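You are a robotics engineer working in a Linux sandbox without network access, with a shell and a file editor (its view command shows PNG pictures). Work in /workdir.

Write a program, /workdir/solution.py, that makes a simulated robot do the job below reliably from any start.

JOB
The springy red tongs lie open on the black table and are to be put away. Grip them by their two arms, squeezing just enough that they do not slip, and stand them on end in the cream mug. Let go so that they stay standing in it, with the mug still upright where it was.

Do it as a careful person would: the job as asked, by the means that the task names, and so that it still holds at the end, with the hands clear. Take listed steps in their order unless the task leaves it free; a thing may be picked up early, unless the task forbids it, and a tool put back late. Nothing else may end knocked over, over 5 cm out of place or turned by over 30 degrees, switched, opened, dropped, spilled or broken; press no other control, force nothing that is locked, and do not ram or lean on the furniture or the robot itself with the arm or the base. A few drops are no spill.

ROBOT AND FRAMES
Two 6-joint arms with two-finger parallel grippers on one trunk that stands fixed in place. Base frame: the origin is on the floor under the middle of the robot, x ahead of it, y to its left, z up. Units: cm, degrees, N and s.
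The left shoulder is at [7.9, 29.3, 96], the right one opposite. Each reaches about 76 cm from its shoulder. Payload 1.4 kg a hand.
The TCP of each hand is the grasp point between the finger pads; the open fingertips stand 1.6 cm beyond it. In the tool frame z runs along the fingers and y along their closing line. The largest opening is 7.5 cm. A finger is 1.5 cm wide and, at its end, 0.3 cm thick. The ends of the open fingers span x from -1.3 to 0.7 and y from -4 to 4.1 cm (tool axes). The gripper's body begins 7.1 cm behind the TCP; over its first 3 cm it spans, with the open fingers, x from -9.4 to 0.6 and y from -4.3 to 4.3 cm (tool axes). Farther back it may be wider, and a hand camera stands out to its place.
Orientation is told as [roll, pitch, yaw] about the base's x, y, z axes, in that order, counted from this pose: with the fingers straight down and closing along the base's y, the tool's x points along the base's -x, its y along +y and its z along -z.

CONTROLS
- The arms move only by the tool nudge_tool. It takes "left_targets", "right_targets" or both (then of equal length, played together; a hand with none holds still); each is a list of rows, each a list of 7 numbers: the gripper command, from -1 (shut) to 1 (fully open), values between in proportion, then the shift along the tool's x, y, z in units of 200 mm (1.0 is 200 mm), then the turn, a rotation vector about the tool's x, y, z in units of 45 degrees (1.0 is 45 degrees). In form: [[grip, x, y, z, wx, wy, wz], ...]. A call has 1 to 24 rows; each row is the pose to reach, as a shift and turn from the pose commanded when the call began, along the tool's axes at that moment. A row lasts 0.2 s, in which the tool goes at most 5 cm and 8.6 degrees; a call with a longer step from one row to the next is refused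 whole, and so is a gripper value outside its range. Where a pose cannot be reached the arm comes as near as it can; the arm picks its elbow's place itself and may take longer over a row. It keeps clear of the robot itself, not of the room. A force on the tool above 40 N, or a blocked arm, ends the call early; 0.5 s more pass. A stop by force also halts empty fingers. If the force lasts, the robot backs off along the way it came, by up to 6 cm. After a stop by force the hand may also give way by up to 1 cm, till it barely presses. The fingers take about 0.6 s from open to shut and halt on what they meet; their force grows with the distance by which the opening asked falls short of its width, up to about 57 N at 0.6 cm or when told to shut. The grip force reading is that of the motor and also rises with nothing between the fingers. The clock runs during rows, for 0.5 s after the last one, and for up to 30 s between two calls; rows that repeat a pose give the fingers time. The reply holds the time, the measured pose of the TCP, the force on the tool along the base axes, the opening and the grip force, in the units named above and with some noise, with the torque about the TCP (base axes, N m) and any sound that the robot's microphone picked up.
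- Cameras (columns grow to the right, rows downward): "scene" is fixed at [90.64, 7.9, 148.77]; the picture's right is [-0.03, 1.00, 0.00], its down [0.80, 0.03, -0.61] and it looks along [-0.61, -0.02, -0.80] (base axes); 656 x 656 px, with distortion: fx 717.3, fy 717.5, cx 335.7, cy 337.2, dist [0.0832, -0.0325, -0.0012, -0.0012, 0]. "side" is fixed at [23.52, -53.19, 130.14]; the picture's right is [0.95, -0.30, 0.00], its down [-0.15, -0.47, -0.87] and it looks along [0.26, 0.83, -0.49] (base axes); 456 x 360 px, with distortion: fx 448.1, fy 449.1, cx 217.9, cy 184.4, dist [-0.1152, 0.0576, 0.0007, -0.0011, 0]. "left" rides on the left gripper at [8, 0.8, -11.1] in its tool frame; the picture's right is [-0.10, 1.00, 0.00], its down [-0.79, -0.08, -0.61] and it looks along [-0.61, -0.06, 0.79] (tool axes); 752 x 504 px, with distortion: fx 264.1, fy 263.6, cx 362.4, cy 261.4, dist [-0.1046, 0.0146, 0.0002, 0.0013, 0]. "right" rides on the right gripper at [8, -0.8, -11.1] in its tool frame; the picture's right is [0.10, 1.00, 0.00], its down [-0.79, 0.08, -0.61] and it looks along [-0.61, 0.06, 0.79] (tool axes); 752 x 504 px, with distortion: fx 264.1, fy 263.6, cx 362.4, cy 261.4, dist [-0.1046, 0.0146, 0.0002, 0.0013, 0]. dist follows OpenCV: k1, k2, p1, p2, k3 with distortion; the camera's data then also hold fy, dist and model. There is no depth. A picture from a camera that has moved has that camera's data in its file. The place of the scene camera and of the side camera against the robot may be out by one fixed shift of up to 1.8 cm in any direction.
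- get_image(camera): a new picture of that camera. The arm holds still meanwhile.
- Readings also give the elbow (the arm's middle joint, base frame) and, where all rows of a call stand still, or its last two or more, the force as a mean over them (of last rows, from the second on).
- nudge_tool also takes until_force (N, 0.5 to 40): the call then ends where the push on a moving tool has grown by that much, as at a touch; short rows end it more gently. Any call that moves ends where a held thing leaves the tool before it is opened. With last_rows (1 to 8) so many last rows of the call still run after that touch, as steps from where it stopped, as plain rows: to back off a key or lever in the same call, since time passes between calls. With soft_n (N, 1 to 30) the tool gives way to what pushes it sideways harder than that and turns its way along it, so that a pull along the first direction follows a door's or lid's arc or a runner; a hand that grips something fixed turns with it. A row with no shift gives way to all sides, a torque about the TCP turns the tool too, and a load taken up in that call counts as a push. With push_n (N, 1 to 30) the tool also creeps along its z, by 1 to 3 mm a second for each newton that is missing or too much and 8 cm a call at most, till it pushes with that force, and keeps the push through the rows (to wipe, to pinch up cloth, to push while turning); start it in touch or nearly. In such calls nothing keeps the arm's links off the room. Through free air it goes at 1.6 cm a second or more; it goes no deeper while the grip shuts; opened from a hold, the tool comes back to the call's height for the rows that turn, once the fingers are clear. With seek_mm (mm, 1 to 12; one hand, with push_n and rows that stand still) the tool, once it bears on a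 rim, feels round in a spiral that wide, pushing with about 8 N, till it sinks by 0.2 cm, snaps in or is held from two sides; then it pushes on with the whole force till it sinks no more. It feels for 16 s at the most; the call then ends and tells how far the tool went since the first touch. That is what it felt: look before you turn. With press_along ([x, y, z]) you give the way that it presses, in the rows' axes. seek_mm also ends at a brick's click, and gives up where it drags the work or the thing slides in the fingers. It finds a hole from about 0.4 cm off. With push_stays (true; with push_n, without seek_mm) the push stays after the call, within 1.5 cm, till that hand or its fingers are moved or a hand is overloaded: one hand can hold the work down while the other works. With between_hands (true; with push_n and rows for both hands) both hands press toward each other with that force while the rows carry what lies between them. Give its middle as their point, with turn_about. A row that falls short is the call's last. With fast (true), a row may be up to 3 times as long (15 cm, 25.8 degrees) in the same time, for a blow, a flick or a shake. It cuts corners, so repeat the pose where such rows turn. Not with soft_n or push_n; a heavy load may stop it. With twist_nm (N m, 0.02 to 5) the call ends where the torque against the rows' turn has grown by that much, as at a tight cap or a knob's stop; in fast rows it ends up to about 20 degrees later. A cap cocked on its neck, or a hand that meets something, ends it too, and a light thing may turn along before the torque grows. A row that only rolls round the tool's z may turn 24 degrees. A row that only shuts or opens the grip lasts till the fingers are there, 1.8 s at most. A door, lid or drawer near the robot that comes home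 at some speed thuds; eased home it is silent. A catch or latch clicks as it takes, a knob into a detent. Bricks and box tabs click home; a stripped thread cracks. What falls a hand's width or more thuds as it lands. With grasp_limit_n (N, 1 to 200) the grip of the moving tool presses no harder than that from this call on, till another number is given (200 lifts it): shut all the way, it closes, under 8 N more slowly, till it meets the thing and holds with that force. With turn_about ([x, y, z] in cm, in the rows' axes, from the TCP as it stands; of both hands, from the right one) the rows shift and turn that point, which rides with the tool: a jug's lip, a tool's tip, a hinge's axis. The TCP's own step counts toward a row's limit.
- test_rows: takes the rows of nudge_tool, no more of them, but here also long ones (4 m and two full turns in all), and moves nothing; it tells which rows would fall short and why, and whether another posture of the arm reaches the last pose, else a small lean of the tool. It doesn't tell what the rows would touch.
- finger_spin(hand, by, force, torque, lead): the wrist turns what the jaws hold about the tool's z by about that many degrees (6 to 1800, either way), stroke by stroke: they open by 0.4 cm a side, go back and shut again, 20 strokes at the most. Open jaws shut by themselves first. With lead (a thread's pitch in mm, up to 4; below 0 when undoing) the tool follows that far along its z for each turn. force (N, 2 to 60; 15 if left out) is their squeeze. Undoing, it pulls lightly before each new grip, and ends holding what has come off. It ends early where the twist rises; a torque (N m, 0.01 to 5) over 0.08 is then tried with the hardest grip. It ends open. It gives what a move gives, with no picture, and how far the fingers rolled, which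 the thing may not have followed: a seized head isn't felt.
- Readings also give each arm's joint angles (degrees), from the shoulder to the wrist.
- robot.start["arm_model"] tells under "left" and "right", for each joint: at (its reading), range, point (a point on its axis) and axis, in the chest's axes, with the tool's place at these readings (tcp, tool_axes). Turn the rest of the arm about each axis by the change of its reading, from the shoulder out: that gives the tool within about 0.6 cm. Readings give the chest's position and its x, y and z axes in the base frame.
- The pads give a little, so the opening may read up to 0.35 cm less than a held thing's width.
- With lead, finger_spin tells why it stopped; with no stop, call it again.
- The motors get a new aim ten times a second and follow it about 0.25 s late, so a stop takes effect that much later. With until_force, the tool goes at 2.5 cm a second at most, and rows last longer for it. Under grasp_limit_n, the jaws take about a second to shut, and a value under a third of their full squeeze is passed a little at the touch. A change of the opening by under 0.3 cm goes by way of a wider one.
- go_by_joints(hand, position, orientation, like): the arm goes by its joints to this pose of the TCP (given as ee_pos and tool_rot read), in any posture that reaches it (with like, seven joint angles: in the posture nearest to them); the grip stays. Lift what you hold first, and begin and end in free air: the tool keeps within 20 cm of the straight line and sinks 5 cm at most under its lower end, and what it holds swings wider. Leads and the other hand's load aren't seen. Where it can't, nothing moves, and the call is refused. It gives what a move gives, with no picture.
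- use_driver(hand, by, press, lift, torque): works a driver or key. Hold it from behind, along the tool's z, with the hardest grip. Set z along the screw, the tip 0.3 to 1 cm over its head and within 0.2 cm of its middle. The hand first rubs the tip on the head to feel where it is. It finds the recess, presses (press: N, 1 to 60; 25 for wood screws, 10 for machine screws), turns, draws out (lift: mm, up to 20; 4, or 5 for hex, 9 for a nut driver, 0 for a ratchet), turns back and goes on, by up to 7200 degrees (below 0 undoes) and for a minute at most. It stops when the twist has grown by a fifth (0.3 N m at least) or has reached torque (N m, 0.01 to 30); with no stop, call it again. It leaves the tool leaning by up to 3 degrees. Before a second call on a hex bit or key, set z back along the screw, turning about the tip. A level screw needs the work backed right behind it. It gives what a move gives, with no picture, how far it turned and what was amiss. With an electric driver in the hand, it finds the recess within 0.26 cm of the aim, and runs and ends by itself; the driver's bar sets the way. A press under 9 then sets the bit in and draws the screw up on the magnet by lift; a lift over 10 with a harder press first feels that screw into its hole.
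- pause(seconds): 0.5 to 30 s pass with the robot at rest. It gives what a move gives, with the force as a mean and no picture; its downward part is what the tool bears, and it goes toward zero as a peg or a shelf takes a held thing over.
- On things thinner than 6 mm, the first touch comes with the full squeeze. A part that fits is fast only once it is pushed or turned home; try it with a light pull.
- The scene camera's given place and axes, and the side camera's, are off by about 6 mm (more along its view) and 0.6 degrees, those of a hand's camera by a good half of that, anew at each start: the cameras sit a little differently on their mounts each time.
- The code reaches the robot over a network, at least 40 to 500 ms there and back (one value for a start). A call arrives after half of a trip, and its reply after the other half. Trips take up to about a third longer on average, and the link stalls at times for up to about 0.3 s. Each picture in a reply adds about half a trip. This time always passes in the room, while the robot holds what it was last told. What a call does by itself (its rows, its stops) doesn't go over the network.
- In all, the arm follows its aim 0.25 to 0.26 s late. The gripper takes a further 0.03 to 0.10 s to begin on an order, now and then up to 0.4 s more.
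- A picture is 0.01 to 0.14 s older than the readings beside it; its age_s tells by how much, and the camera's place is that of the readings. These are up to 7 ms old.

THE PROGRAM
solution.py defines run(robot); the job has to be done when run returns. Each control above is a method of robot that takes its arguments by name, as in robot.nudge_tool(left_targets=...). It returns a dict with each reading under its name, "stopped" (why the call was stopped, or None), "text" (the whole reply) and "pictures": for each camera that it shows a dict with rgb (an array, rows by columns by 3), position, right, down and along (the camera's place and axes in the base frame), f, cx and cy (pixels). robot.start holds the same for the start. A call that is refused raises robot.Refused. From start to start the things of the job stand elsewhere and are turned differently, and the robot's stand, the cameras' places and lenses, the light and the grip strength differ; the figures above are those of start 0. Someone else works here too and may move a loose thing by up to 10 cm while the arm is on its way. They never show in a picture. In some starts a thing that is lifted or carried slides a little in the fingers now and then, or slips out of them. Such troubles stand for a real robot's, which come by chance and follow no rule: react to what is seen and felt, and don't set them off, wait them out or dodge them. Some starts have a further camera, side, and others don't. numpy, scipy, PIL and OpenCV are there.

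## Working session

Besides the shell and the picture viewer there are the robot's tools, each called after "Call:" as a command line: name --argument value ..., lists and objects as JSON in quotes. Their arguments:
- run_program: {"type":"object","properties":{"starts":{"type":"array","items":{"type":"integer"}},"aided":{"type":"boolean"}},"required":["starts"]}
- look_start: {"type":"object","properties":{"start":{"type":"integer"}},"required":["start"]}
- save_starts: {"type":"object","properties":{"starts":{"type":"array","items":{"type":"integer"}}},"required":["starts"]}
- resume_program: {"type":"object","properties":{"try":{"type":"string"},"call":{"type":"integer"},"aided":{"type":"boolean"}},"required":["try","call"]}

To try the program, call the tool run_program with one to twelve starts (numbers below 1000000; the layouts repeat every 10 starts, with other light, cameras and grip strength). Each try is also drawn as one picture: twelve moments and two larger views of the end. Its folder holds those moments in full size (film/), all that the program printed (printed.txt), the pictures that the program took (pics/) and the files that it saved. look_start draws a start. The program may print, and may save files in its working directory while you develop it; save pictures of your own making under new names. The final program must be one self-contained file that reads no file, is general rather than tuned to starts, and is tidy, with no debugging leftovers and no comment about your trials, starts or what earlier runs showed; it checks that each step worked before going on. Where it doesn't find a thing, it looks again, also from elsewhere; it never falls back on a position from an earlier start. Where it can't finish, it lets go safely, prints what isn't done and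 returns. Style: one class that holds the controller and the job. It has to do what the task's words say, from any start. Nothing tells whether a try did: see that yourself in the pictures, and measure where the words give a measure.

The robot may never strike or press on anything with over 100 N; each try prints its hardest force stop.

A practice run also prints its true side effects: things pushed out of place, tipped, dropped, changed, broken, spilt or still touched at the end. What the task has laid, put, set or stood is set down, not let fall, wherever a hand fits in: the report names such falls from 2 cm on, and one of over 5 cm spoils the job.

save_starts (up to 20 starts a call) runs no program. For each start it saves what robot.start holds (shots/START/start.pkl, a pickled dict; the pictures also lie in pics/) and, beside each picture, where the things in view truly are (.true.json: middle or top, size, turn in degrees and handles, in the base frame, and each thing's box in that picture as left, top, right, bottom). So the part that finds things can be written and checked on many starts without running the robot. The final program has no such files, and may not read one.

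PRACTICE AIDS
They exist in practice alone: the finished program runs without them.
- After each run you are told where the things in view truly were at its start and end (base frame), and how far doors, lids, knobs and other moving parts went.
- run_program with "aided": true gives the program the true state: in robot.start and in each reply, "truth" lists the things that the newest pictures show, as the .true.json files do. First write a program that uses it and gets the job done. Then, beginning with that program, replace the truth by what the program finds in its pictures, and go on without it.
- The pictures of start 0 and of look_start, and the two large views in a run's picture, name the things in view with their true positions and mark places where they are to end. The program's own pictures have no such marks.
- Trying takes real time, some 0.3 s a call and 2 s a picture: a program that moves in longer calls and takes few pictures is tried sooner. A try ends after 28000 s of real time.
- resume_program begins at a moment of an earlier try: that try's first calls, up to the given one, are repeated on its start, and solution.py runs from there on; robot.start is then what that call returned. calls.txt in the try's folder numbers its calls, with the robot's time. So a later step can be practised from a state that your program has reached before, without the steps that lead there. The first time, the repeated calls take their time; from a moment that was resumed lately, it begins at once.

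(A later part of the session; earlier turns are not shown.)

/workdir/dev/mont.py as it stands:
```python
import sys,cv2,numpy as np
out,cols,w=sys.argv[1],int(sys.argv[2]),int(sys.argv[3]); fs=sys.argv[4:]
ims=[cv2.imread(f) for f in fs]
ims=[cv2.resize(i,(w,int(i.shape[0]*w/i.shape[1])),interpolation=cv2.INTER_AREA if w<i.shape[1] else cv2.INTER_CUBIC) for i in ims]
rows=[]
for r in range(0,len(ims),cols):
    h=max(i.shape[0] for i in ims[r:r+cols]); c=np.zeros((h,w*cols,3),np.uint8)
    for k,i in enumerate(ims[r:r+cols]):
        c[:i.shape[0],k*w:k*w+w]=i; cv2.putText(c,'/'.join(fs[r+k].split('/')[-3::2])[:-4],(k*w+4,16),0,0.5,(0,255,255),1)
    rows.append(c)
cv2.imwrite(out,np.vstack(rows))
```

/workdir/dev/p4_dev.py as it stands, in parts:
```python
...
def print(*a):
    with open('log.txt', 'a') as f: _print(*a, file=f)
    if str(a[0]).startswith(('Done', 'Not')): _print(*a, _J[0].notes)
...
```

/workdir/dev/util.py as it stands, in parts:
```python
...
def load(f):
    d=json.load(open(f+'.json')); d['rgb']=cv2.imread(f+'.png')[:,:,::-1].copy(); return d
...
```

```bash
cd /workdir/runs/025_start330313/pics && python3 ../../../dev/mont.py /tmp/s.png 3 640 030_scene.png 031_right.png 032_side.png 038_scene.png 039_right.png 040_side.png 043_left.png 091_scene.png 092_right.png; cat 039_right.json; cat /workdir/dev/p4_dev.py | head -80; cat /workdir/dev/mk.sh
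```

```text
{"position": [54.44, -35.84, 95.21], "right": [-0.9612, 0.2638, -0.0806], "down": [-0.0925, -0.0328, 0.9952], "along": [0.26, 0.964, 0.056], "f": 264.1, "cx": 362.4, "cy": 261.4, "fy": 263.6, "dist": [-0.1046, 0.0146, 0.0002, 0.0013, 0], "model": "radial", "age_s": 0.016}

# ---- development hooks
np.set_printoptions(precision=2, suppress=True, linewidth=200)
import time as _time
NO_SIDE = False
DROP = False
TIP = False
FAKE = False
_MODEL = b'\x80\x04\x95\xad\x06\x00\x00\x00\x00\x00\x00}\x94(\x8c\x04left\x94}\x94(\x8c\x02at\x94]\x94(G@;\x91\xeb\x85\x1e\xb8RG@%B\x8f\\(\xf5\xc3G\x00\x00\x00\x00\x00\x00\x00\x00G@T\xa1G\xae\x14z\xe1G@U\xadp\xa3\xd7\n=G@V\x91\xeb\x85\x1e\xb8RG@;\x85\x1e\xb8Q\xeb\x85e\x8c\x05range\x94]\x94(]\x94(G\xc0b\x80\x00\x00\x00\x00\x00G@e\xa0\x00\x00\x00\x00\x00e]\x94(G\xc0V\x00\x00\x00\x00\x00\x00G@]\x80\x00\x00\x00\x00\x00e]\x94(G\x00\x00\x00\x00\x00\x00\x00\x00G\x00\x00\x00\x00\x00\x00\x00\x00e]\x94(G@\x00\x00\x00\x00\x00\x00\x00G@e\xe0\x00\x00\x00\x00\x00e]\x94(G\xc0V\x00\x00\x00\x00\x00\x00G@V\x00\x00\x00\x00\x00\x00e]\x94(G@\x00\x00\x00\x00\x00\x00\x00G@f@\x00\x00\x00\x00\x00e]\x94(G\xc0]\x80\x00\x00\x00\x00\x00G@]\x80\x00\x00\x00\x00\x00ee\x8c\x05point\x94]\x94(]\x94(G@\x18\x00\x00\x00\x00\x00\x00G@>\x00\x00\x00\x00\x00\x00G\xc0\x10\\(\xf5\xc2\x8f\\e]\x94(G@\x1f\x14z\xe1G\xae\x14G@=\x11\xeb\x85\x1e\xb8RG\x00\x00\x00\x00\x00\x00\x00\x00e]\x94(G@\x1f\x14z\xe1G\xae\x14G@=\x11\xeb\x85\x1e\xb8RG\x00\x00\x00\x00\x00\x00\x00\x00e]\x94(G@(.\x14z\xe1G\xaeG@:\xd1\xeb\x85\x1e\xb8RG@9\xf333333e]\x94(G@A\x07\xae\x14z\xe1HG@.\xae\x14z\xe1G\xaeG@>\x97\n=p\xa3\xd7e]\x94(G@B\xca=p\xa3\xd7\nG@+\x05\x1e\xb8Q\xeb\x85G@7333333e]\x94(G@A\x0c\xcc\xcc\xcc\xcc\xcdG@.\xb333333G@3\xa8\xf5\xc2\x8f\\)ee\x8c\x04axis\x94]\x94(]\x94(G\x00\x00\x00\x00\x00\x00\x00\x00G\x00\x00\x00\x00\x00\x00\x00\x00G\xbf\xf0\x00\x00\x00\x00\x00\x00e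]\x94(G?\xdd\x9e\x83\xe4%\xae\xe6G?\xec]c\x88e\x94\xafG\x00\x00\x00\x00\x00\x00\x00\x00e]\x94(G\x00\x00\x00\x00\x00\x00\x00\x00G\x00\x00\x00\x00\x00\x00\x00\x00G\x00\x00\x00\x00\x00\x00\x00\x00e]\x94(G?\xdd\x9e\x83\xe4%\xae\xe6G?\xec]c\x88e\x94\xafG\x00\x00\x00\x00\x00\x00\x00\x00e]\x94(G?\xdd\x9e\x83\xe4%\xae\xe6G?\xec]c\x88e\x94\xafG\x00\x00\x00\x00\x00\x00\x00\x00e]\x94(G?\xec]c\x88e\x94\xafG\xbf\xdd\x9e\x83\xe4%\xae\xe6G?eL\x98_\x06\xf6\x94e]\x94(G\xbfr\xd7s\x18\xfcPHG\xbfie+\xd3\xc3a\x13G?\xf0\x00\x00\x00\x00\x00\x00ee\x8c\x06slides\x94]\x94(\x89\x89\x89\x89\x89\x89\x89e\x8c\x03tcp\x94]\x94(G@=\xc2\x8f\\(\xf5\xc3G@.\xc7\xae\x14z\xe1HG@\x1a(\xf5\xc2\x8f\\)e\x8c\ttool_axes\x94]\x94(]\x94(G\xbf\xf0\x00\x00\x00\x00\x00\x00G?M}\xbfH\x7f\xcb\x92G\xbfr\xd7s\x18\xfcPHe]\x94(G?M}\xbfH\x7f\xcb\x92G?\xf0\x00\x00\x00\x00\x00\x00G?ie+\xd3\xc3a\x13e]\x94(G?r\xd7s\x18\xfcPHG?ie+\xd3\xc3a\x13G\xbf\xf0\x00\x00\x00\x00\x00\x00eeu\x8c\x05right\x94}\x94(h\x03]\x94(G@2\x9e\xb8Q\xeb\x85\x1fG@0\xf8Q\xeb\x85\x1e\xb8G\x00\x00\x00\x00\x00\x00\x00\x00G@Vw\n=p\xa3\xd7G@R:\xe1G\xae\x14{G@VffffffG@2\x9e\xb8Q\xeb\x85\x1feh\x05]\x94(]\x94(G\xc0b\x80\x00\x00\x00\x00\x00G@e\xa0\x00\x00\x00\x00\x00e]\x94(G\xc0V\x00\x00\x00\x00\x00\x00G@]\x80\x00\x00\x00\x00\x00e]\x94(G\x00\x00\x00\x00\x00\x00\x00\x00G\x00\x00\x00\x00\x00\x00\x00\x00e]\x94(G@\x00\x00\x00\x00\x00\x00\x00G@e\xe0\x00\x00\x00\x00\x00e]\x94(G\xc0V\x00\x00\x00\x00\x00\x00G@V\x00\x00\x00\x00\x00\x00e]\x94(G@\x00\x00\x00\x00\x00\x00\x00G@f@\x00\x00\x00\x00\x00e]\x94(G\xc0]\x80\x00\x00\x00\x00\x00G@]\x80\x00\x00\x00\x00\x00eeh\x0e]\x94(]\x94(G@\x18\x00\x00\x00\x00\x00\x00G\xc0>\x00\x00\x00\x00\x00\x00G\xc0\x10\\(\xf5\xc2\x8f\\e]\x94(G@\x1f\x8f\\(\xf5\xc2\x8fG\xc0=\\(\xf5\xc2\x8f\\G\x00\x00\x00\x00\x00\x00\x00\x00e]\x94(G@\x1f\x8f\\(\xf5\xc2\x8fG\xc0=\\(\xf5\xc2\x8f\\G\x00\x00\x00\x00\x00\x00\x00\x00e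]\x94(G@.ffffffG\xc0:\xe6fffffG@9@\x00\x00\x00\x00\x00e]\x94(G@C\x88\xf5\xc2\x8f\\)G\xc02\xdc(\xf5\xc2\x8f\\G@7\xe6fffffe]\x94(G@Ek\x85\x1e\xb8Q\xecG\xc01\x97\n=p\xa3\xd7G@0\x85\x1e\xb8Q\xeb\x85e]\x94(G@C\x8c\xcc\xcc\xcc\xcc\xcdG\xc02\xd1\xeb\x85\x1e\xb8RG@)\xf0\xa3\xd7\n=qeeh\x17]\x94(]\x94(G\x00\x00\x00\x00\x00\x00\x00\x00G\x00\x00\x00\x00\x00\x00\x00\x00G?\xf0\x00\x00\x00\x00\x00\x00e]\x94(G\xbf\xd4m\xc5\xd68\x86YG?\xeeS\x8e\xf3Mj\x16G\x00\x00\x00\x00\x00\x00\x00\x00e]\x94(G\x00\x00\x00\x00\x00\x00\x00\x00G\x00\x00\x00\x00\x00\x00\x00\x00G\x00\x00\x00\x00\x00\x00\x00\x00e]\x94(G\xbf\xd4m\xc5\xd68\x86YG?\xeeS\x8e\xf3Mj\x16G\x00\x00\x00\x00\x00\x00\x00\x00e]\x94(G\xbf\xd4m\xc5\xd68\x86YG?\xeeS\x8e\xf3Mj\x16G\x00\x00\x00\x00\x00\x00\x00\x00e]\x94(G\xbf\xeeS\x8e\xf3Mj\x16G\xbf\xd4m\xc5\xd68\x86YG\xbfq\x9c\xe0u\xf6\xfd"e]\x94(G?_!-w1\x8f\xc5G?\x80-\xe0\r\x1bqvG\xbf\xf0\x00\x00\x00\x00\x00\x00eeh ]\x94(\x89\x89\x89\x89\x89\x89\x89eh"]\x94(G@A]p\xa3\xd7\n=G\xc02\xb8Q\xeb\x85\x1e\xb8G\xbf\xc1\xeb\x85\x1e\xb8Q\xeceh$]\x94(]\x94(G\xbf\xf0\x00\x00\x00\x00\x00\x00G\x00\x00\x00\x00\x00\x00\x00\x00G\xbf_!-w1\x8f\xc5e]\x94(G\x00\x00\x00\x00\x00\x00\x00\x00G?\xf0\x00\x00\x00\x00\x00\x00G?\x80-\xe0\r\x1bqve]\x94(G?_!-w1\x8f\xc5G?\x80-\xe0\r\x1bqvG\xbf\xf0\x00\x00\x00\x00\x00\x00eeuu.'
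_J = [None]
def _truth():
    T = _J[0].truth
    if not T: return None, None
    t = [x for x in T if x['name'] == 'tongs']; m = [x for x in T if x['name'] == 'mug']
    return (t[0] if t else None), (m[0] if m else None)
def _tt():
    t, m = _truth(); s = ''
    if t: s += f" | T h{t['handles'][0]} yaw {t['yaw']} tilt {t['tilt']} z{t['foot_top_z']}"
    if m:
        y = np.radians(m['yaw']); mc = np.array(m['centre'][:2]) - 1.85 * np.array([np.cos(y), np.sin(y)]); s += f" M {mc} tilt {m['tilt']}"
        if t: s += f" rel {np.array(t['handles'][0][:2]) - mc}"
    return s
import pickle as _pickle
_mo, _ml, _pp, _pr = measure_over_mug, measure_lying_tongs, plan_pick, plan_route
_print = print
def print(*a):
    with open('log.txt', 'a') as f: _print(*a, file=f)
    if str(a[0]).startswith(('Done', 'Not')): _print(*a, _J[0].notes)
def measure_over_mug(mug, guess, opening, doubt=1.0):
    r = _mo(mug, guess, opening, doubt)
    _pickle.dump(dict(pics=[(v.pic, v.tcp, v.origin) for v in mug.views], xy=mug.xy, errors=mug.errors, guess=guess, opening=opening, doubt=doubt, truth=_truth()), open(f'over_{_J[0].n:03d}.pkl', 'wb'))
    if r is None: _J[0].held and _J[0].notes.append('unseen'); print(f'   over #{_J[0].n}: none', len(mug.views), _tt())
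    else:
        h = place(np.array([[7.1, 0, 0]]), r.pose)[0]; t, m = _truth(); e = ''
        if t and m:
            y = np.radians(m['yaw']); mc = np.array(m['centre'][:2]) - 1.85 * np.array([np.cos(y), np.sin(y)])
            d = np.array(t['handles'][0]) - np.r_[mc - mug.xy, 0] - h; d = d @ r.pose[1]
            side = 7.1 * np.tan(np.radians(6.6 - opening)); d[1] = np.sign(d[1]) * (abs(d[1]) - side); e = f'ERR {d}'
            if np.linalg.norm(d) > 1 and _J[0].held: _J[0].notes.append(f'err{np.linalg.norm(d):.1f}')
        print(f'   over #{_J[0].n}: sh {r.shares} two {int(r.two_sided)} ht {r.height:.2f} aside {r.aside:.2f} tilt {r.tilt:.1f} {e}', _tt())
    ims = []
    for cam in map(corrected, mug.views, r.errors if r else mug.errors):
        xy = np.vstack([outline(cam, p, pose)[1] for p, pose in [(tongs_parts(opening), r.pose if r else guess), (MUG_PARTS, standing(mug.xy))]])
        c = (xy.max(0) + xy.min(0)) / 2; sc = 300 * 0.8 / np.ptp(xy, axis=0).max()
        im = cv2.warpAffine(cam.rgb[:, :, ::-1].copy(), np.array([[sc, 0, 150 - sc * c[0]], [0, sc, 150 - sc * c[1]]]), (300, 300), flags=cv2.INTER_CUBIC)
        for p in (xy - c) * sc + 150: cv2.circle(im, tuple(int(v) for v in p.round()), 0, (0, 255, 0) if r else (255, 255, 0), -1)
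        ims.append(im)
    cv2.imwrite(f'over_{_J[0].n:03d}.png', np.hstack(ims[:4]))
    return r
def measure_lying_tongs(view, near=None):
    r = _ml(view, near); _J[0].last_seen = r
    if near is not None:
        if r is None: print(f'   lying #{_J[0].n}: none', _tt())
        else: print(f'   lying #{_J[0].n}: h {place(np.array([[7.1, 0, 0]]), r.pose)[0]} yaw {spin_of(r.pose[1])[2]:.1f} one {int(r.on_one_arm)} sh {r.share:.2f} {r.count} err {r.error}', _tt())
    return r
def plan_pick(*a, **k):
    r = _pp(*a, **k); print('   plan', None if r is None else (r.hand, r.grip.tolist(), r.direct, round(float(r.cost), 1))); return r
def plan_route(*a, **k):
    r = _pr(*a, **k)
    if r is None: _J[0].notes.append('noroute'); print('   NO ROUTE', a[1], a[2])
    return r
_mv = make_view
def make_view(picture, tcp=None):
    v = _mv(picture, tcp); v.rgb = np.asarray(picture['rgb']); v.pic = dict(picture); return v
class _Robot:
    def __init__(s, r): s.r = r; s.start = r.start; s.Refused = r.Refused
    def nudge_tool(s, **k):
        J = _J[0]; key = next(iter(k))
        if DROP and J.holding() and key.startswith(J.held.hand) and len(k) == 1 and len(k[key]) > 5 and k[key][-1][0] == -1 and 'DROP' not in J.notes and len(k[key]) > 12 and J.rng.random() < 0.8:
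            rows = k[key][:J.rng.integers(2, len(k[key]))]; J.notes.append('DROP'); J.n += 1
            r = s.r.nudge_tool(**{key: rows + [[0.1] + rows[-1][1:]] * (1 if len(rows) > 21 else 2)}); J.n += 1
            r = s.r.nudge_tool(**{key: [[-1, 0, 0, 0, 0, 0, 0]] * 3}); print('   DROP', J.n, r[J.held.hand + '_ee_pos'], r[J.held.hand + '_tool_rot'], r[J.held.hand + '_opening'])
            return {**r, 'stopped': 'dropped'}
        _J[0].n += 1; r = s.r.nudge_tool(**k)
        if r['stopped']: _J[0].notes.append('stop'); print(f'   STOP #{_J[0].n}', r['stopped'], [r[h + '_opening'] for h in OTHER])
        return r
    def get_image(s, **k):
        _J[0].n += 1; r = s.r.get_image(**k)
        if r.get('truth'):
#!/bin/bash
cd /workdir/dev
if [ "$1" = final ]; then cat p0_head.py p1_see.py p2_plan.py p3_job.py > ../solution.py
else cat p0_head.py p1_see.py p2_plan.py p3_job.py p4_dev.py > ../solution.py
  for a in "$@"; do
    [ "$a" = noside ] && sed -i 's/^NO_SIDE = False/NO_SIDE = True/' ../solution.py
    [ "$a" = tip ] && sed -i 's/^TIP = False/TIP = True/' ../solution.py
    [ "$a" = fake ] && sed -i 's/^FAKE = False/FAKE = True/' ../solution.py
    [ "$a" = drop ] && sed -i 's/^DROP = False/DROP = True/' ../solution.py
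  done
fi
python3 -m py_compile ../solution.py; python3 -m pyflakes ../solution.py 2>/dev/null; wc -l ../solution.py
```

View /tmp/s.png

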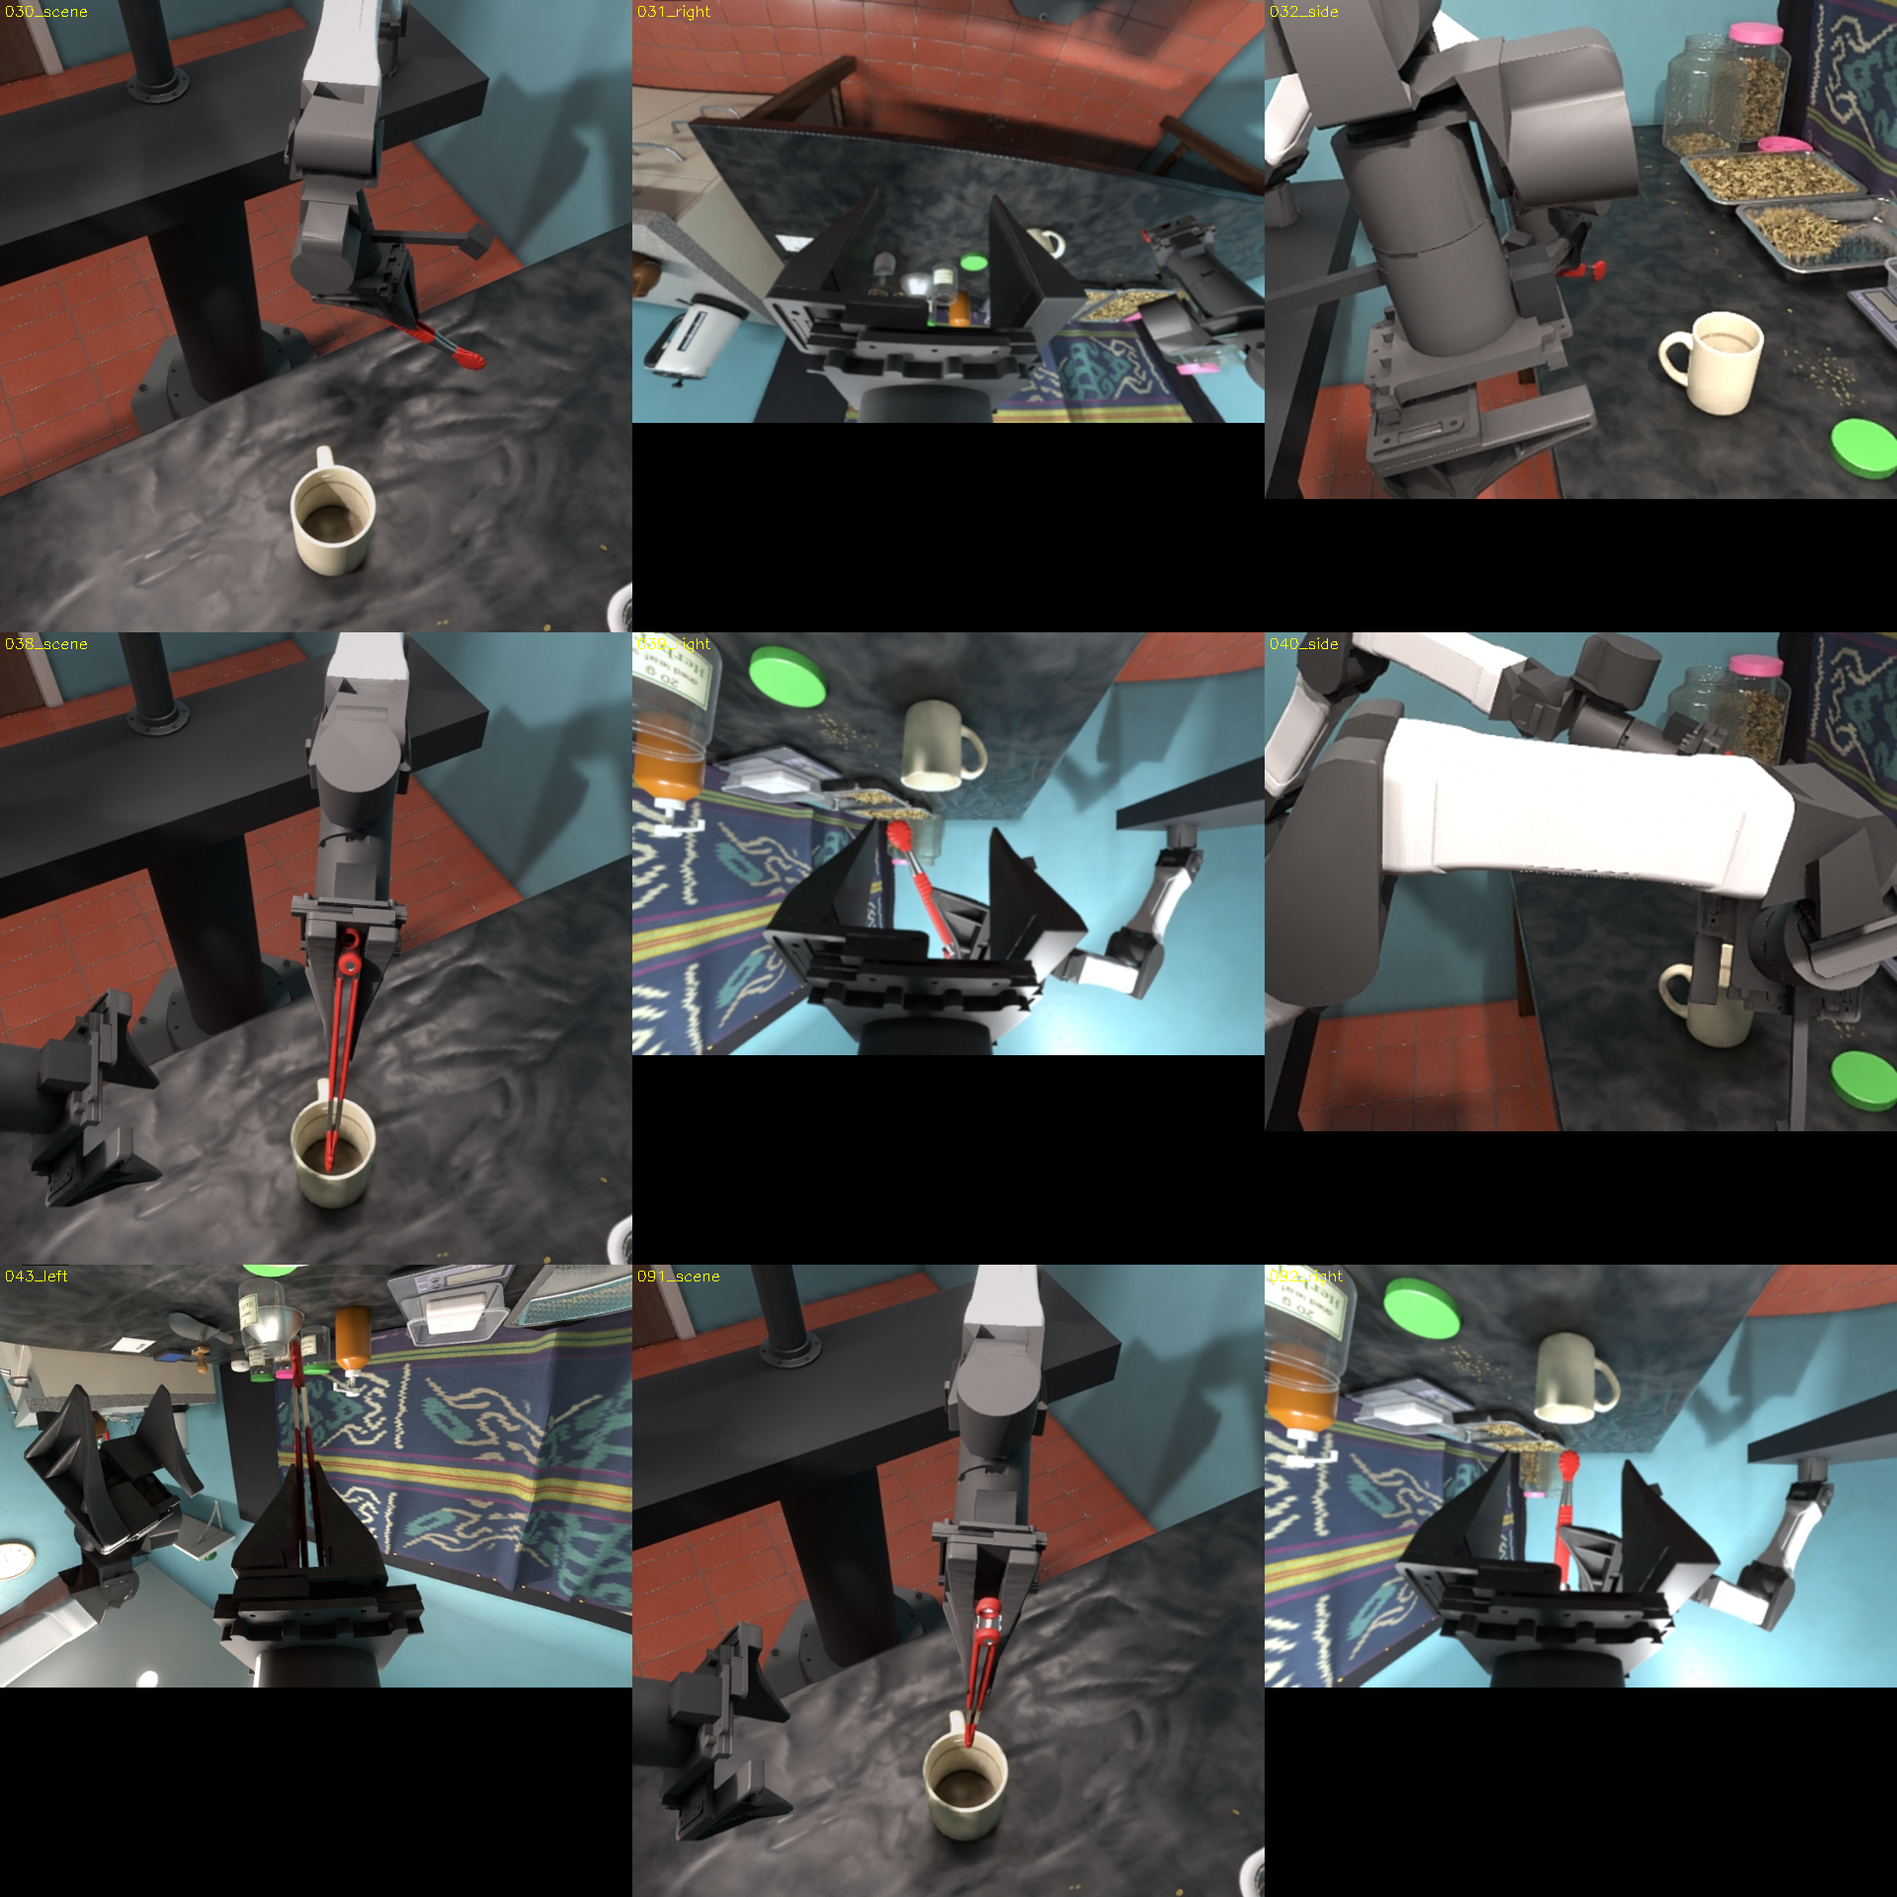

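```bash
cd /workdir && cat > /tmp/first.py <<'EOF'
import glob,json,os,cv2,numpy as np
rows=[]
for d in sorted(glob.glob('runs/024_*')+glob.glob('runs/025_*')):
    ims=[]
    for j in sorted(glob.glob(d+'/pics/*_left.json')+glob.glob(d+'/pics/*_right.json')):
        c=json.load(open(j))
        if abs(c['along'][2])<0.45 and c['down'][2]>0.8 and c['position'][2]<110:
            im=cv2.imread(j[:-5]+'.png')[20:400,250:480]
            im=cv2.resize(im[::-1,::-1].copy(),(138,228),interpolation=cv2.INTER_AREA)
            cv2.putText(im,d.split('start')[1]+':'+os.path.basename(j)[:3],(2,12),0,0.42,(0,255,255),1)
            ims.append(im)
    print(d,len(ims))
    ims=ims[:7]+[np.zeros((228,138,3),np.uint8)]*(7-len(ims[:7]))
    rows.append(np.hstack(ims))
for k,part in enumerate((rows[:12],rows[12:])):
    cv2.imwrite(f'/tmp/f{k}.png',np.vstack([np.hstack(part[i:i+2]) for i in range(0,len(part),2)]))
EOF
python3 /tmp/first.py
```

```text
runs/024_start1100 5
runs/024_start1101 5
runs/024_start1102 3
runs/024_start1103 4
runs/024_start1104 4
runs/024_start1105 4
runs/024_start1106 4
runs/024_start1107 4
runs/024_start1108 4
runs/024_start1109 3
runs/025_start108198 5
runs/025_start20310 4
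runs/025_start219209 4
runs/025_start31421 5
runs/025_start330313 8
runs/025_start42532 4
runs/025_start441426 4
runs/025_start53643 4
runs/025_start64754 3
runs/025_start75865 4
runs/025_start86976 4
runs/025_start97087 3
```

View /tmp/f0.png

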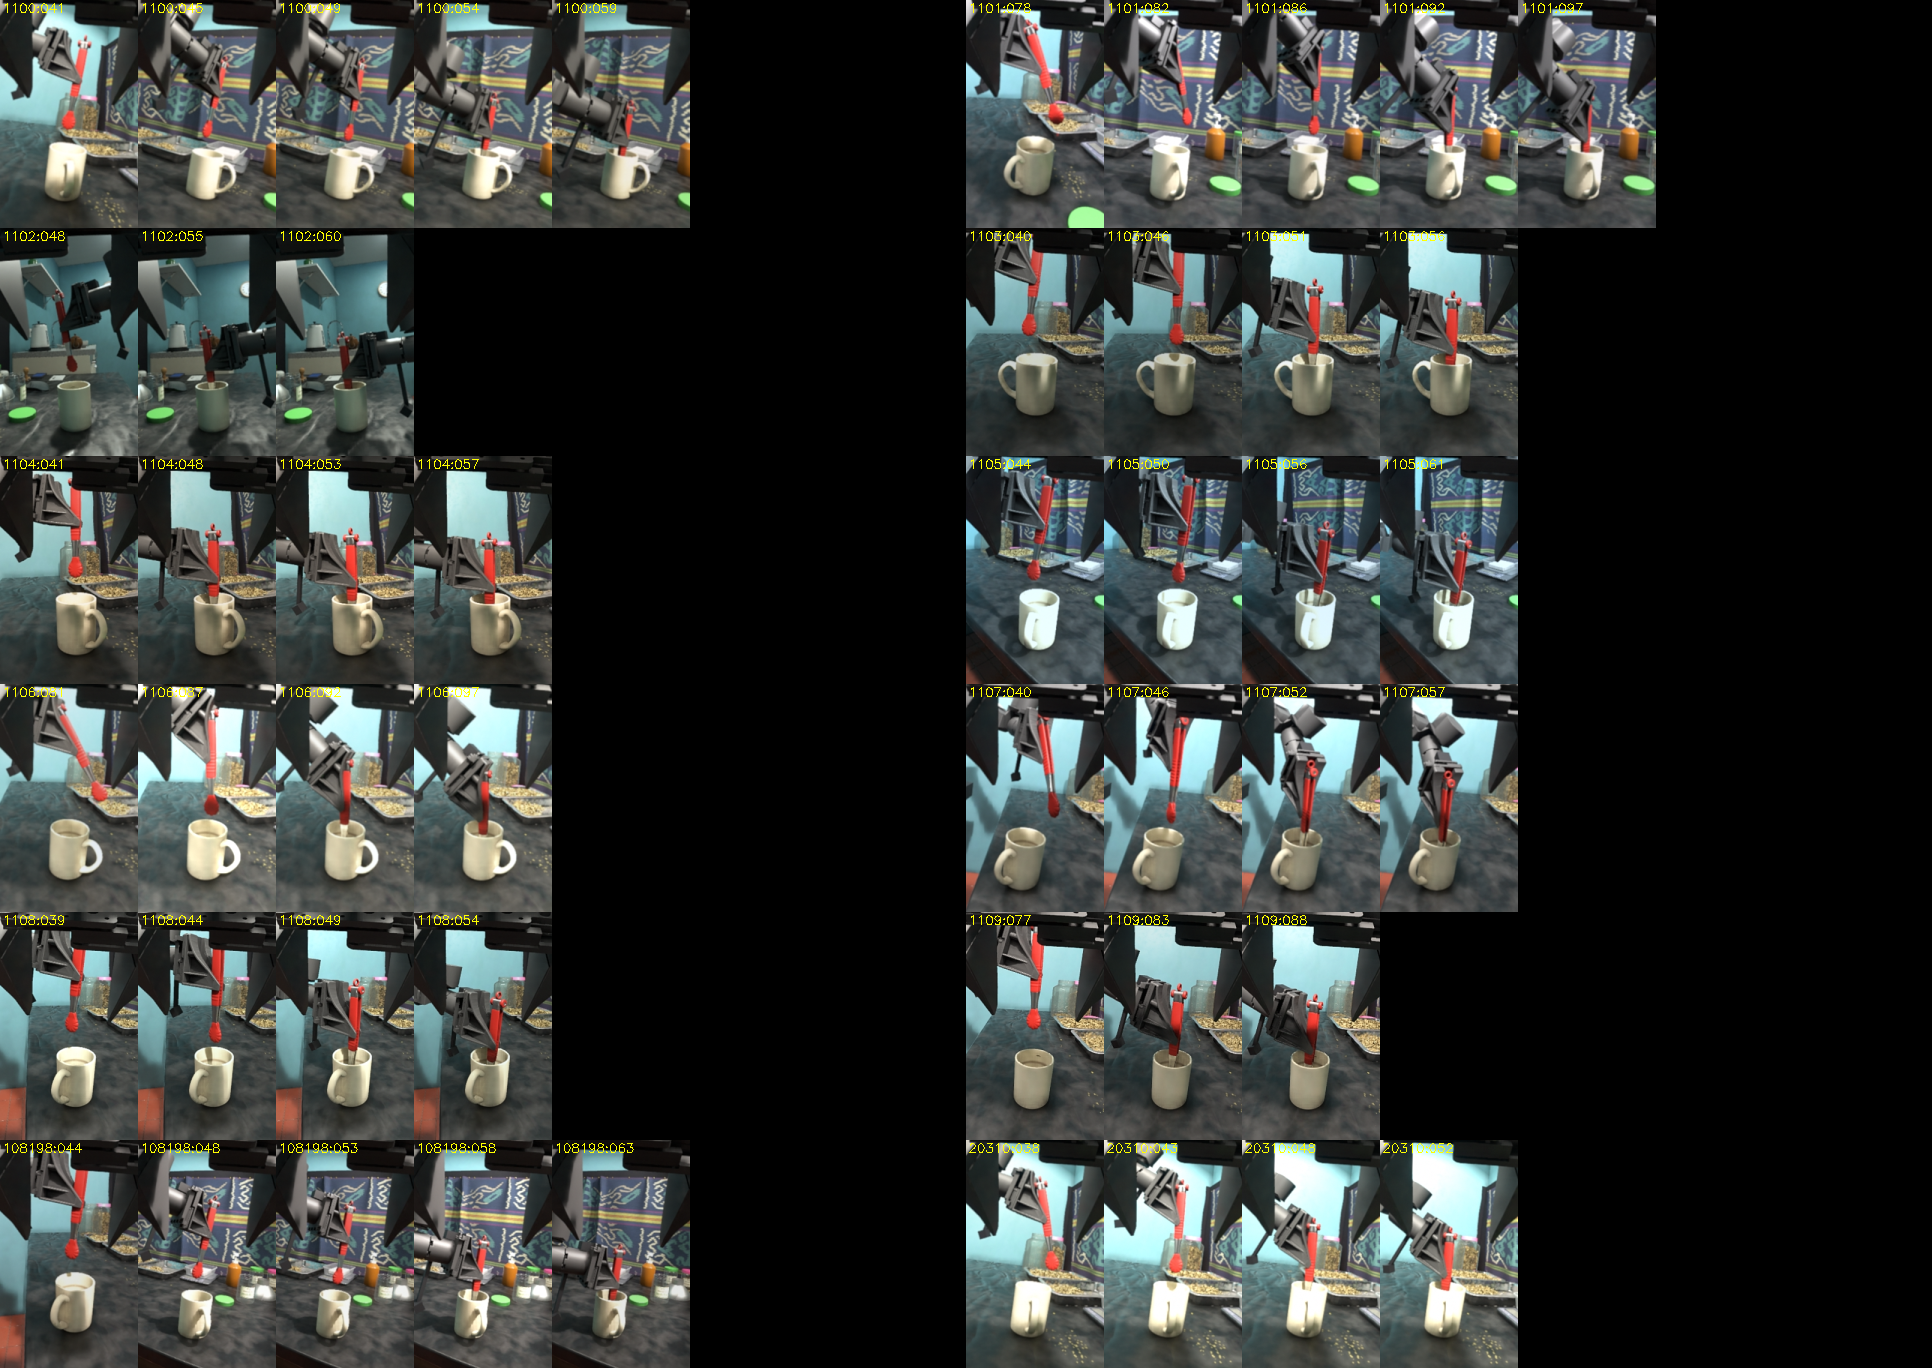

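View /tmp/f1.png

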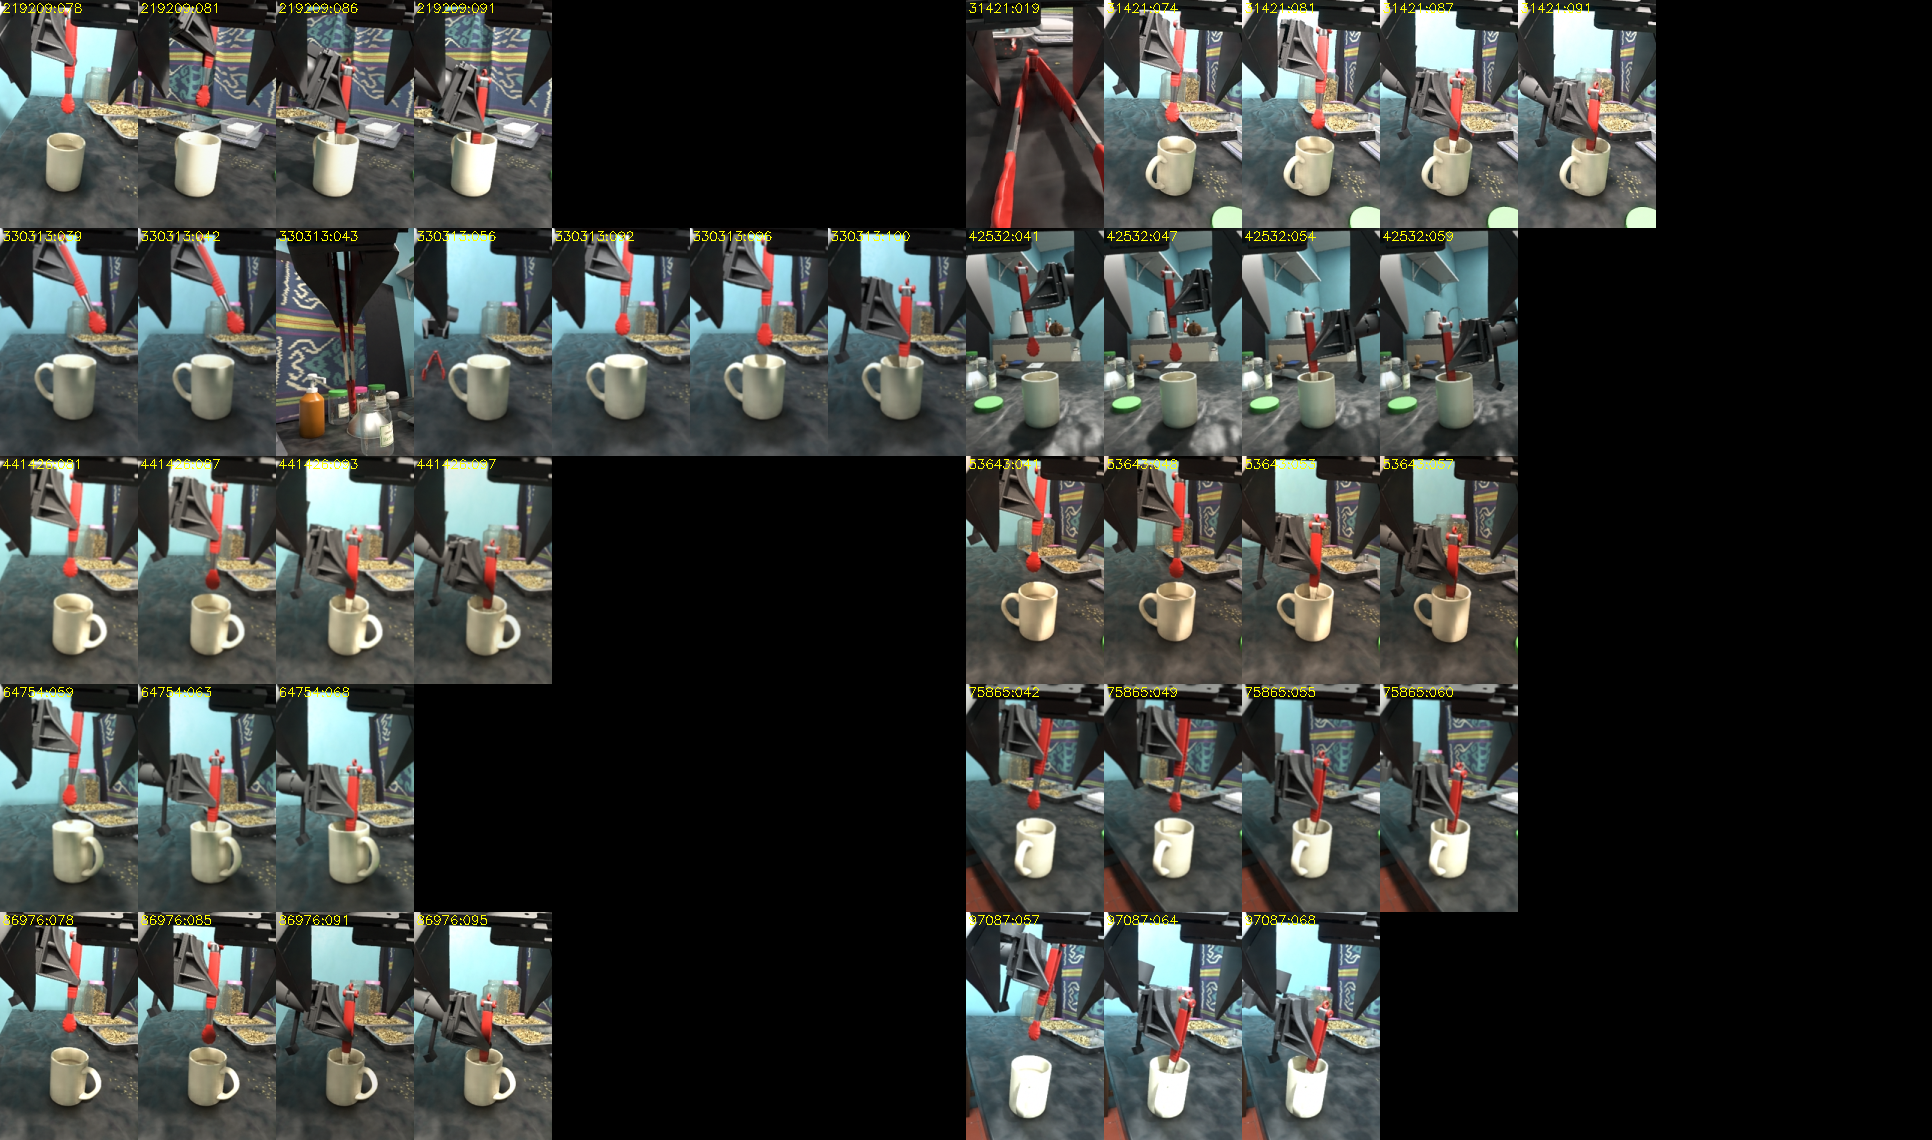

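```bash
cd /workdir && cp solution.py /workdir/dev/final_v1.py && md5sum solution.py && ls runs | cut -d_ -f1 | uniq -c | tr '\n' ' '; echo; sed -n 80,200p dev/p4_dev.py; cat dev/lg.sh; grep -h "^SQUEEZE\|^GRIP_AT\|^MOST_SQ" runs/*/solution.py | sort | uniq -c
```

```text
c20360bd010d76da2e3cadc8578a8577  solution.py
      1 002       1 003       2 004       1 005       1 006       5 007       8 008       2 009       6 010      12 011      12 012      10 013      10 014       6 015       4 016       3 017       1 018       1 019       8 020       1 021      10 022      10 023      10 024      12 025 
        if r.get('truth'):
            new = {x['name'] for x in r['truth']}; _J[0].truth = list(r['truth']) + [x for x in _J[0].truth or [] if x['name'] not in new]
        return r
_play = TongsJob.play
def play(self, hand, poses, openings=None, **options):
    r = _play(self, hand, poses, openings, **options)
    d = self.aim[hand][0] - self.pose(hand)[0]; a = spin_of(self.aim[hand][1] @ self.pose(hand)[1].T)
    if options: self.sq = options['grasp_limit_n']; print('      shut', self.sq, self.readings['time_s'], self.readings[hand + '_opening'], self.readings[hand + '_grip_force'], self.readings[hand + '_contact_force'], self.pose(hand)[0])
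    if not r or np.linalg.norm(d) > 3.6 or np.linalg.norm(a) > 7: self.notes.append('short'); print(f'   SHORT #{self.n}', len(poses), d, a, self.angles(hand), self.readings['stopped'])
    return r
TongsJob.play = play
def _wrap(name):
    f = getattr(TongsJob, name)
    def g(self, *a, **k):
        r = f(self, *a, **k); R = self.readings
        print(f"{name} #{self.n} t{R['time_s']:.0f} ->", r if r is None or isinstance(r, (bool, np.bool_)) else 'ok', 'op', [R[h + '_opening'] for h in OTHER], 'gf', [R[h + '_grip_force'] for h in OTHER])
        if name == 'shut': self.notes.append(f"{self.sq:.0f}:{R[a[0] + '_opening']}/{R[a[0] + '_grip_force']}N")
        elif name in ('lay_down', 'watch') or not r: self.notes.append(name)
        return r
    setattr(TongsJob, name, g)
_reach = TongsJob.reach
def reach(self, hand, pose, **k):
    n0 = self.n; r = _reach(self, hand, pose, **k)
    print(f'      reach #{self.n} x{self.n - n0} z {pose[0][2]:.1f} miss {self.pose(hand)[0] - pose[0]} lead {self.aim[hand][0] - self.pose(hand)[0]} F {self.readings[hand + "_contact_force"]} op {self.readings[hand + "_opening"]}')
    return r
TongsJob.reach = reach
for _n in ('survey', 'approach', 'straddle', 'shut', 'pick_up', 'lay_down', 'carry_to_mug', 'lower_into_mug', 'stand_in_mug', 'watch', 'note_loss', 'tip_onto_edge'): _wrap(_n)
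_pick = TongsJob.pick_up
def pick_up(self, plan):
    r = _pick(self, plan)
    if r:
        _tip = place(np.array([[-0.3, 0, 1.6]]), as_true(self.held.taken_at, self.last_seen.error))[0]; self.notes.append(f'b{plan.grip[2]} tip{_tip[2] - TABLE_Z:.2f}')
        for c in self.cameras:
            v = self.look(c); q = project(v, self.pose(plan.hand)[0]); sc = np.linalg.norm(v.origin - self.pose(plan.hand)[0]) / v.focal[0] * 300 / 12
            cv2.imwrite(f'grip_{self.notes.count("TIP") + self.notes.count("lay_down")}_{c}.png', cv2.warpAffine(v.rgb[:, :, ::-1].copy(), np.array([[sc, 0, 150 - sc * q[0]], [0, sc, 150 - sc * q[1]]]), (300, 300), flags=cv2.INTER_CUBIC))
    if TIP and r and self.notes.count('TIP') < 9 and 'tip_onto_edge' not in self.notes:
        hand, grip = self.held.hand, self.held.grip
        spots = grid(self.table.edge + np.arange(12, 19, 2.0), np.arange(-21, 22, 3.0), np.arange(0, 360, 15.0), [-100, -90, 90, 100])
        rot = turn('xz', spots[:, 3], spots[:, 2])
        rest = np.c_[spots[:, :2], np.full(len(spots), TABLE_Z + 8.0)] - GRIP_AT * rot[..., 0], rot
        tool = chain(rest, grip)
        cost = strain(self.arms[hand], tool, self.mug, 4.0, 0.0) + strain(self.arms[hand], backed(tool, 8), self.mug, 2.0, 0.0) + 3 * self.rng.random(len(spots))
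        cost[np.linalg.norm(spots[:, :2] - self.mug.xy, axis=1) < 20] = np.inf
        k = cost.argmin(); print('   TIP', spots[k], cost[k])
        if np.isfinite(cost[k]) and self.travel(hand, shifted((tool[0][k], tool[1][k]), 5 * UP)):
            self.notes.append('TIP')
            self.reach(hand, (tool[0][k], tool[1][k])); self.let_go()
            self.reach(hand, backed(self.pose(hand), 6), tries=1, pace=4.0); self.reach(hand, shifted(self.pose(hand), 8 * UP), tries=1)
            return False
    return r
TongsJob.pick_up = pick_up
if TIP: ATTEMPTS = 20
_carry = TongsJob.carry_to_mug
def carry_to_mug(self):
    if FAKE and not any(n.startswith('FAKE') for n in self.notes):
        a = self.rng.uniform(0.5 * np.pi, 1.5 * np.pi); d = self.rng.choice([2.6, 4, 7, 10]); self.notes.append(f'FAKE{d}')
        self.mug.xy = self.mug.xy + d * np.array([np.cos(a), np.sin(a)]); print('   FAKE', self.mug.xy)
    return _carry(self)
TongsJob.carry_to_mug = carry_to_mug
def run(robot):
    if 'arm_model' not in robot.start:
        robot.start['arm_model'] = _pickle.loads(_MODEL)
    if len(robot.start.get('pictures', {})) < 3:
        robot.start['pictures'] = {c: robot.get_image(camera=c)['pictures'][c] for c in ('scene', 'left', 'right')}
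    job = TongsJob(_Robot(robot)); _J[0] = job; job.n = 0; job.rng = np.random.default_rng(int(robot.start['pictures']['scene']['rgb'].sum())); job.notes = []; job.truth = robot.start.get('truth')
    if NO_SIDE and 'side' in job.cameras: job.cameras.remove('side')
    job.run()
    print('mounts', [MOUNT_SHIFTS[job.mount[h].argmax()] for h in OTHER])
#!/bin/bash
# lg.sh run [first last]
sed -e 's/ M \[.*tilt [0-9]* rel/ rel/' -e 's/  */ /g' /workdir/runs/$1*/log.txt | cut -c1-${W:-190} | sed -n "${2:-1},${3:-400}p"
      7 GRIP_AT = 8.2                # from the hinge: close to the balance point, and above the mug's rim
    124 GRIP_AT = 8.5                # from the hinge: close to the balance point, and above the mug's rim
     84 MOST_SQUEEZE = 13.0
     40 MOST_SQUEEZE = 15.0
      7 SQUEEZE = 9.0                # a little more than shuts the spring
    124 SQUEEZE = 9.0                # lightest grip limit that bends the spring in
```

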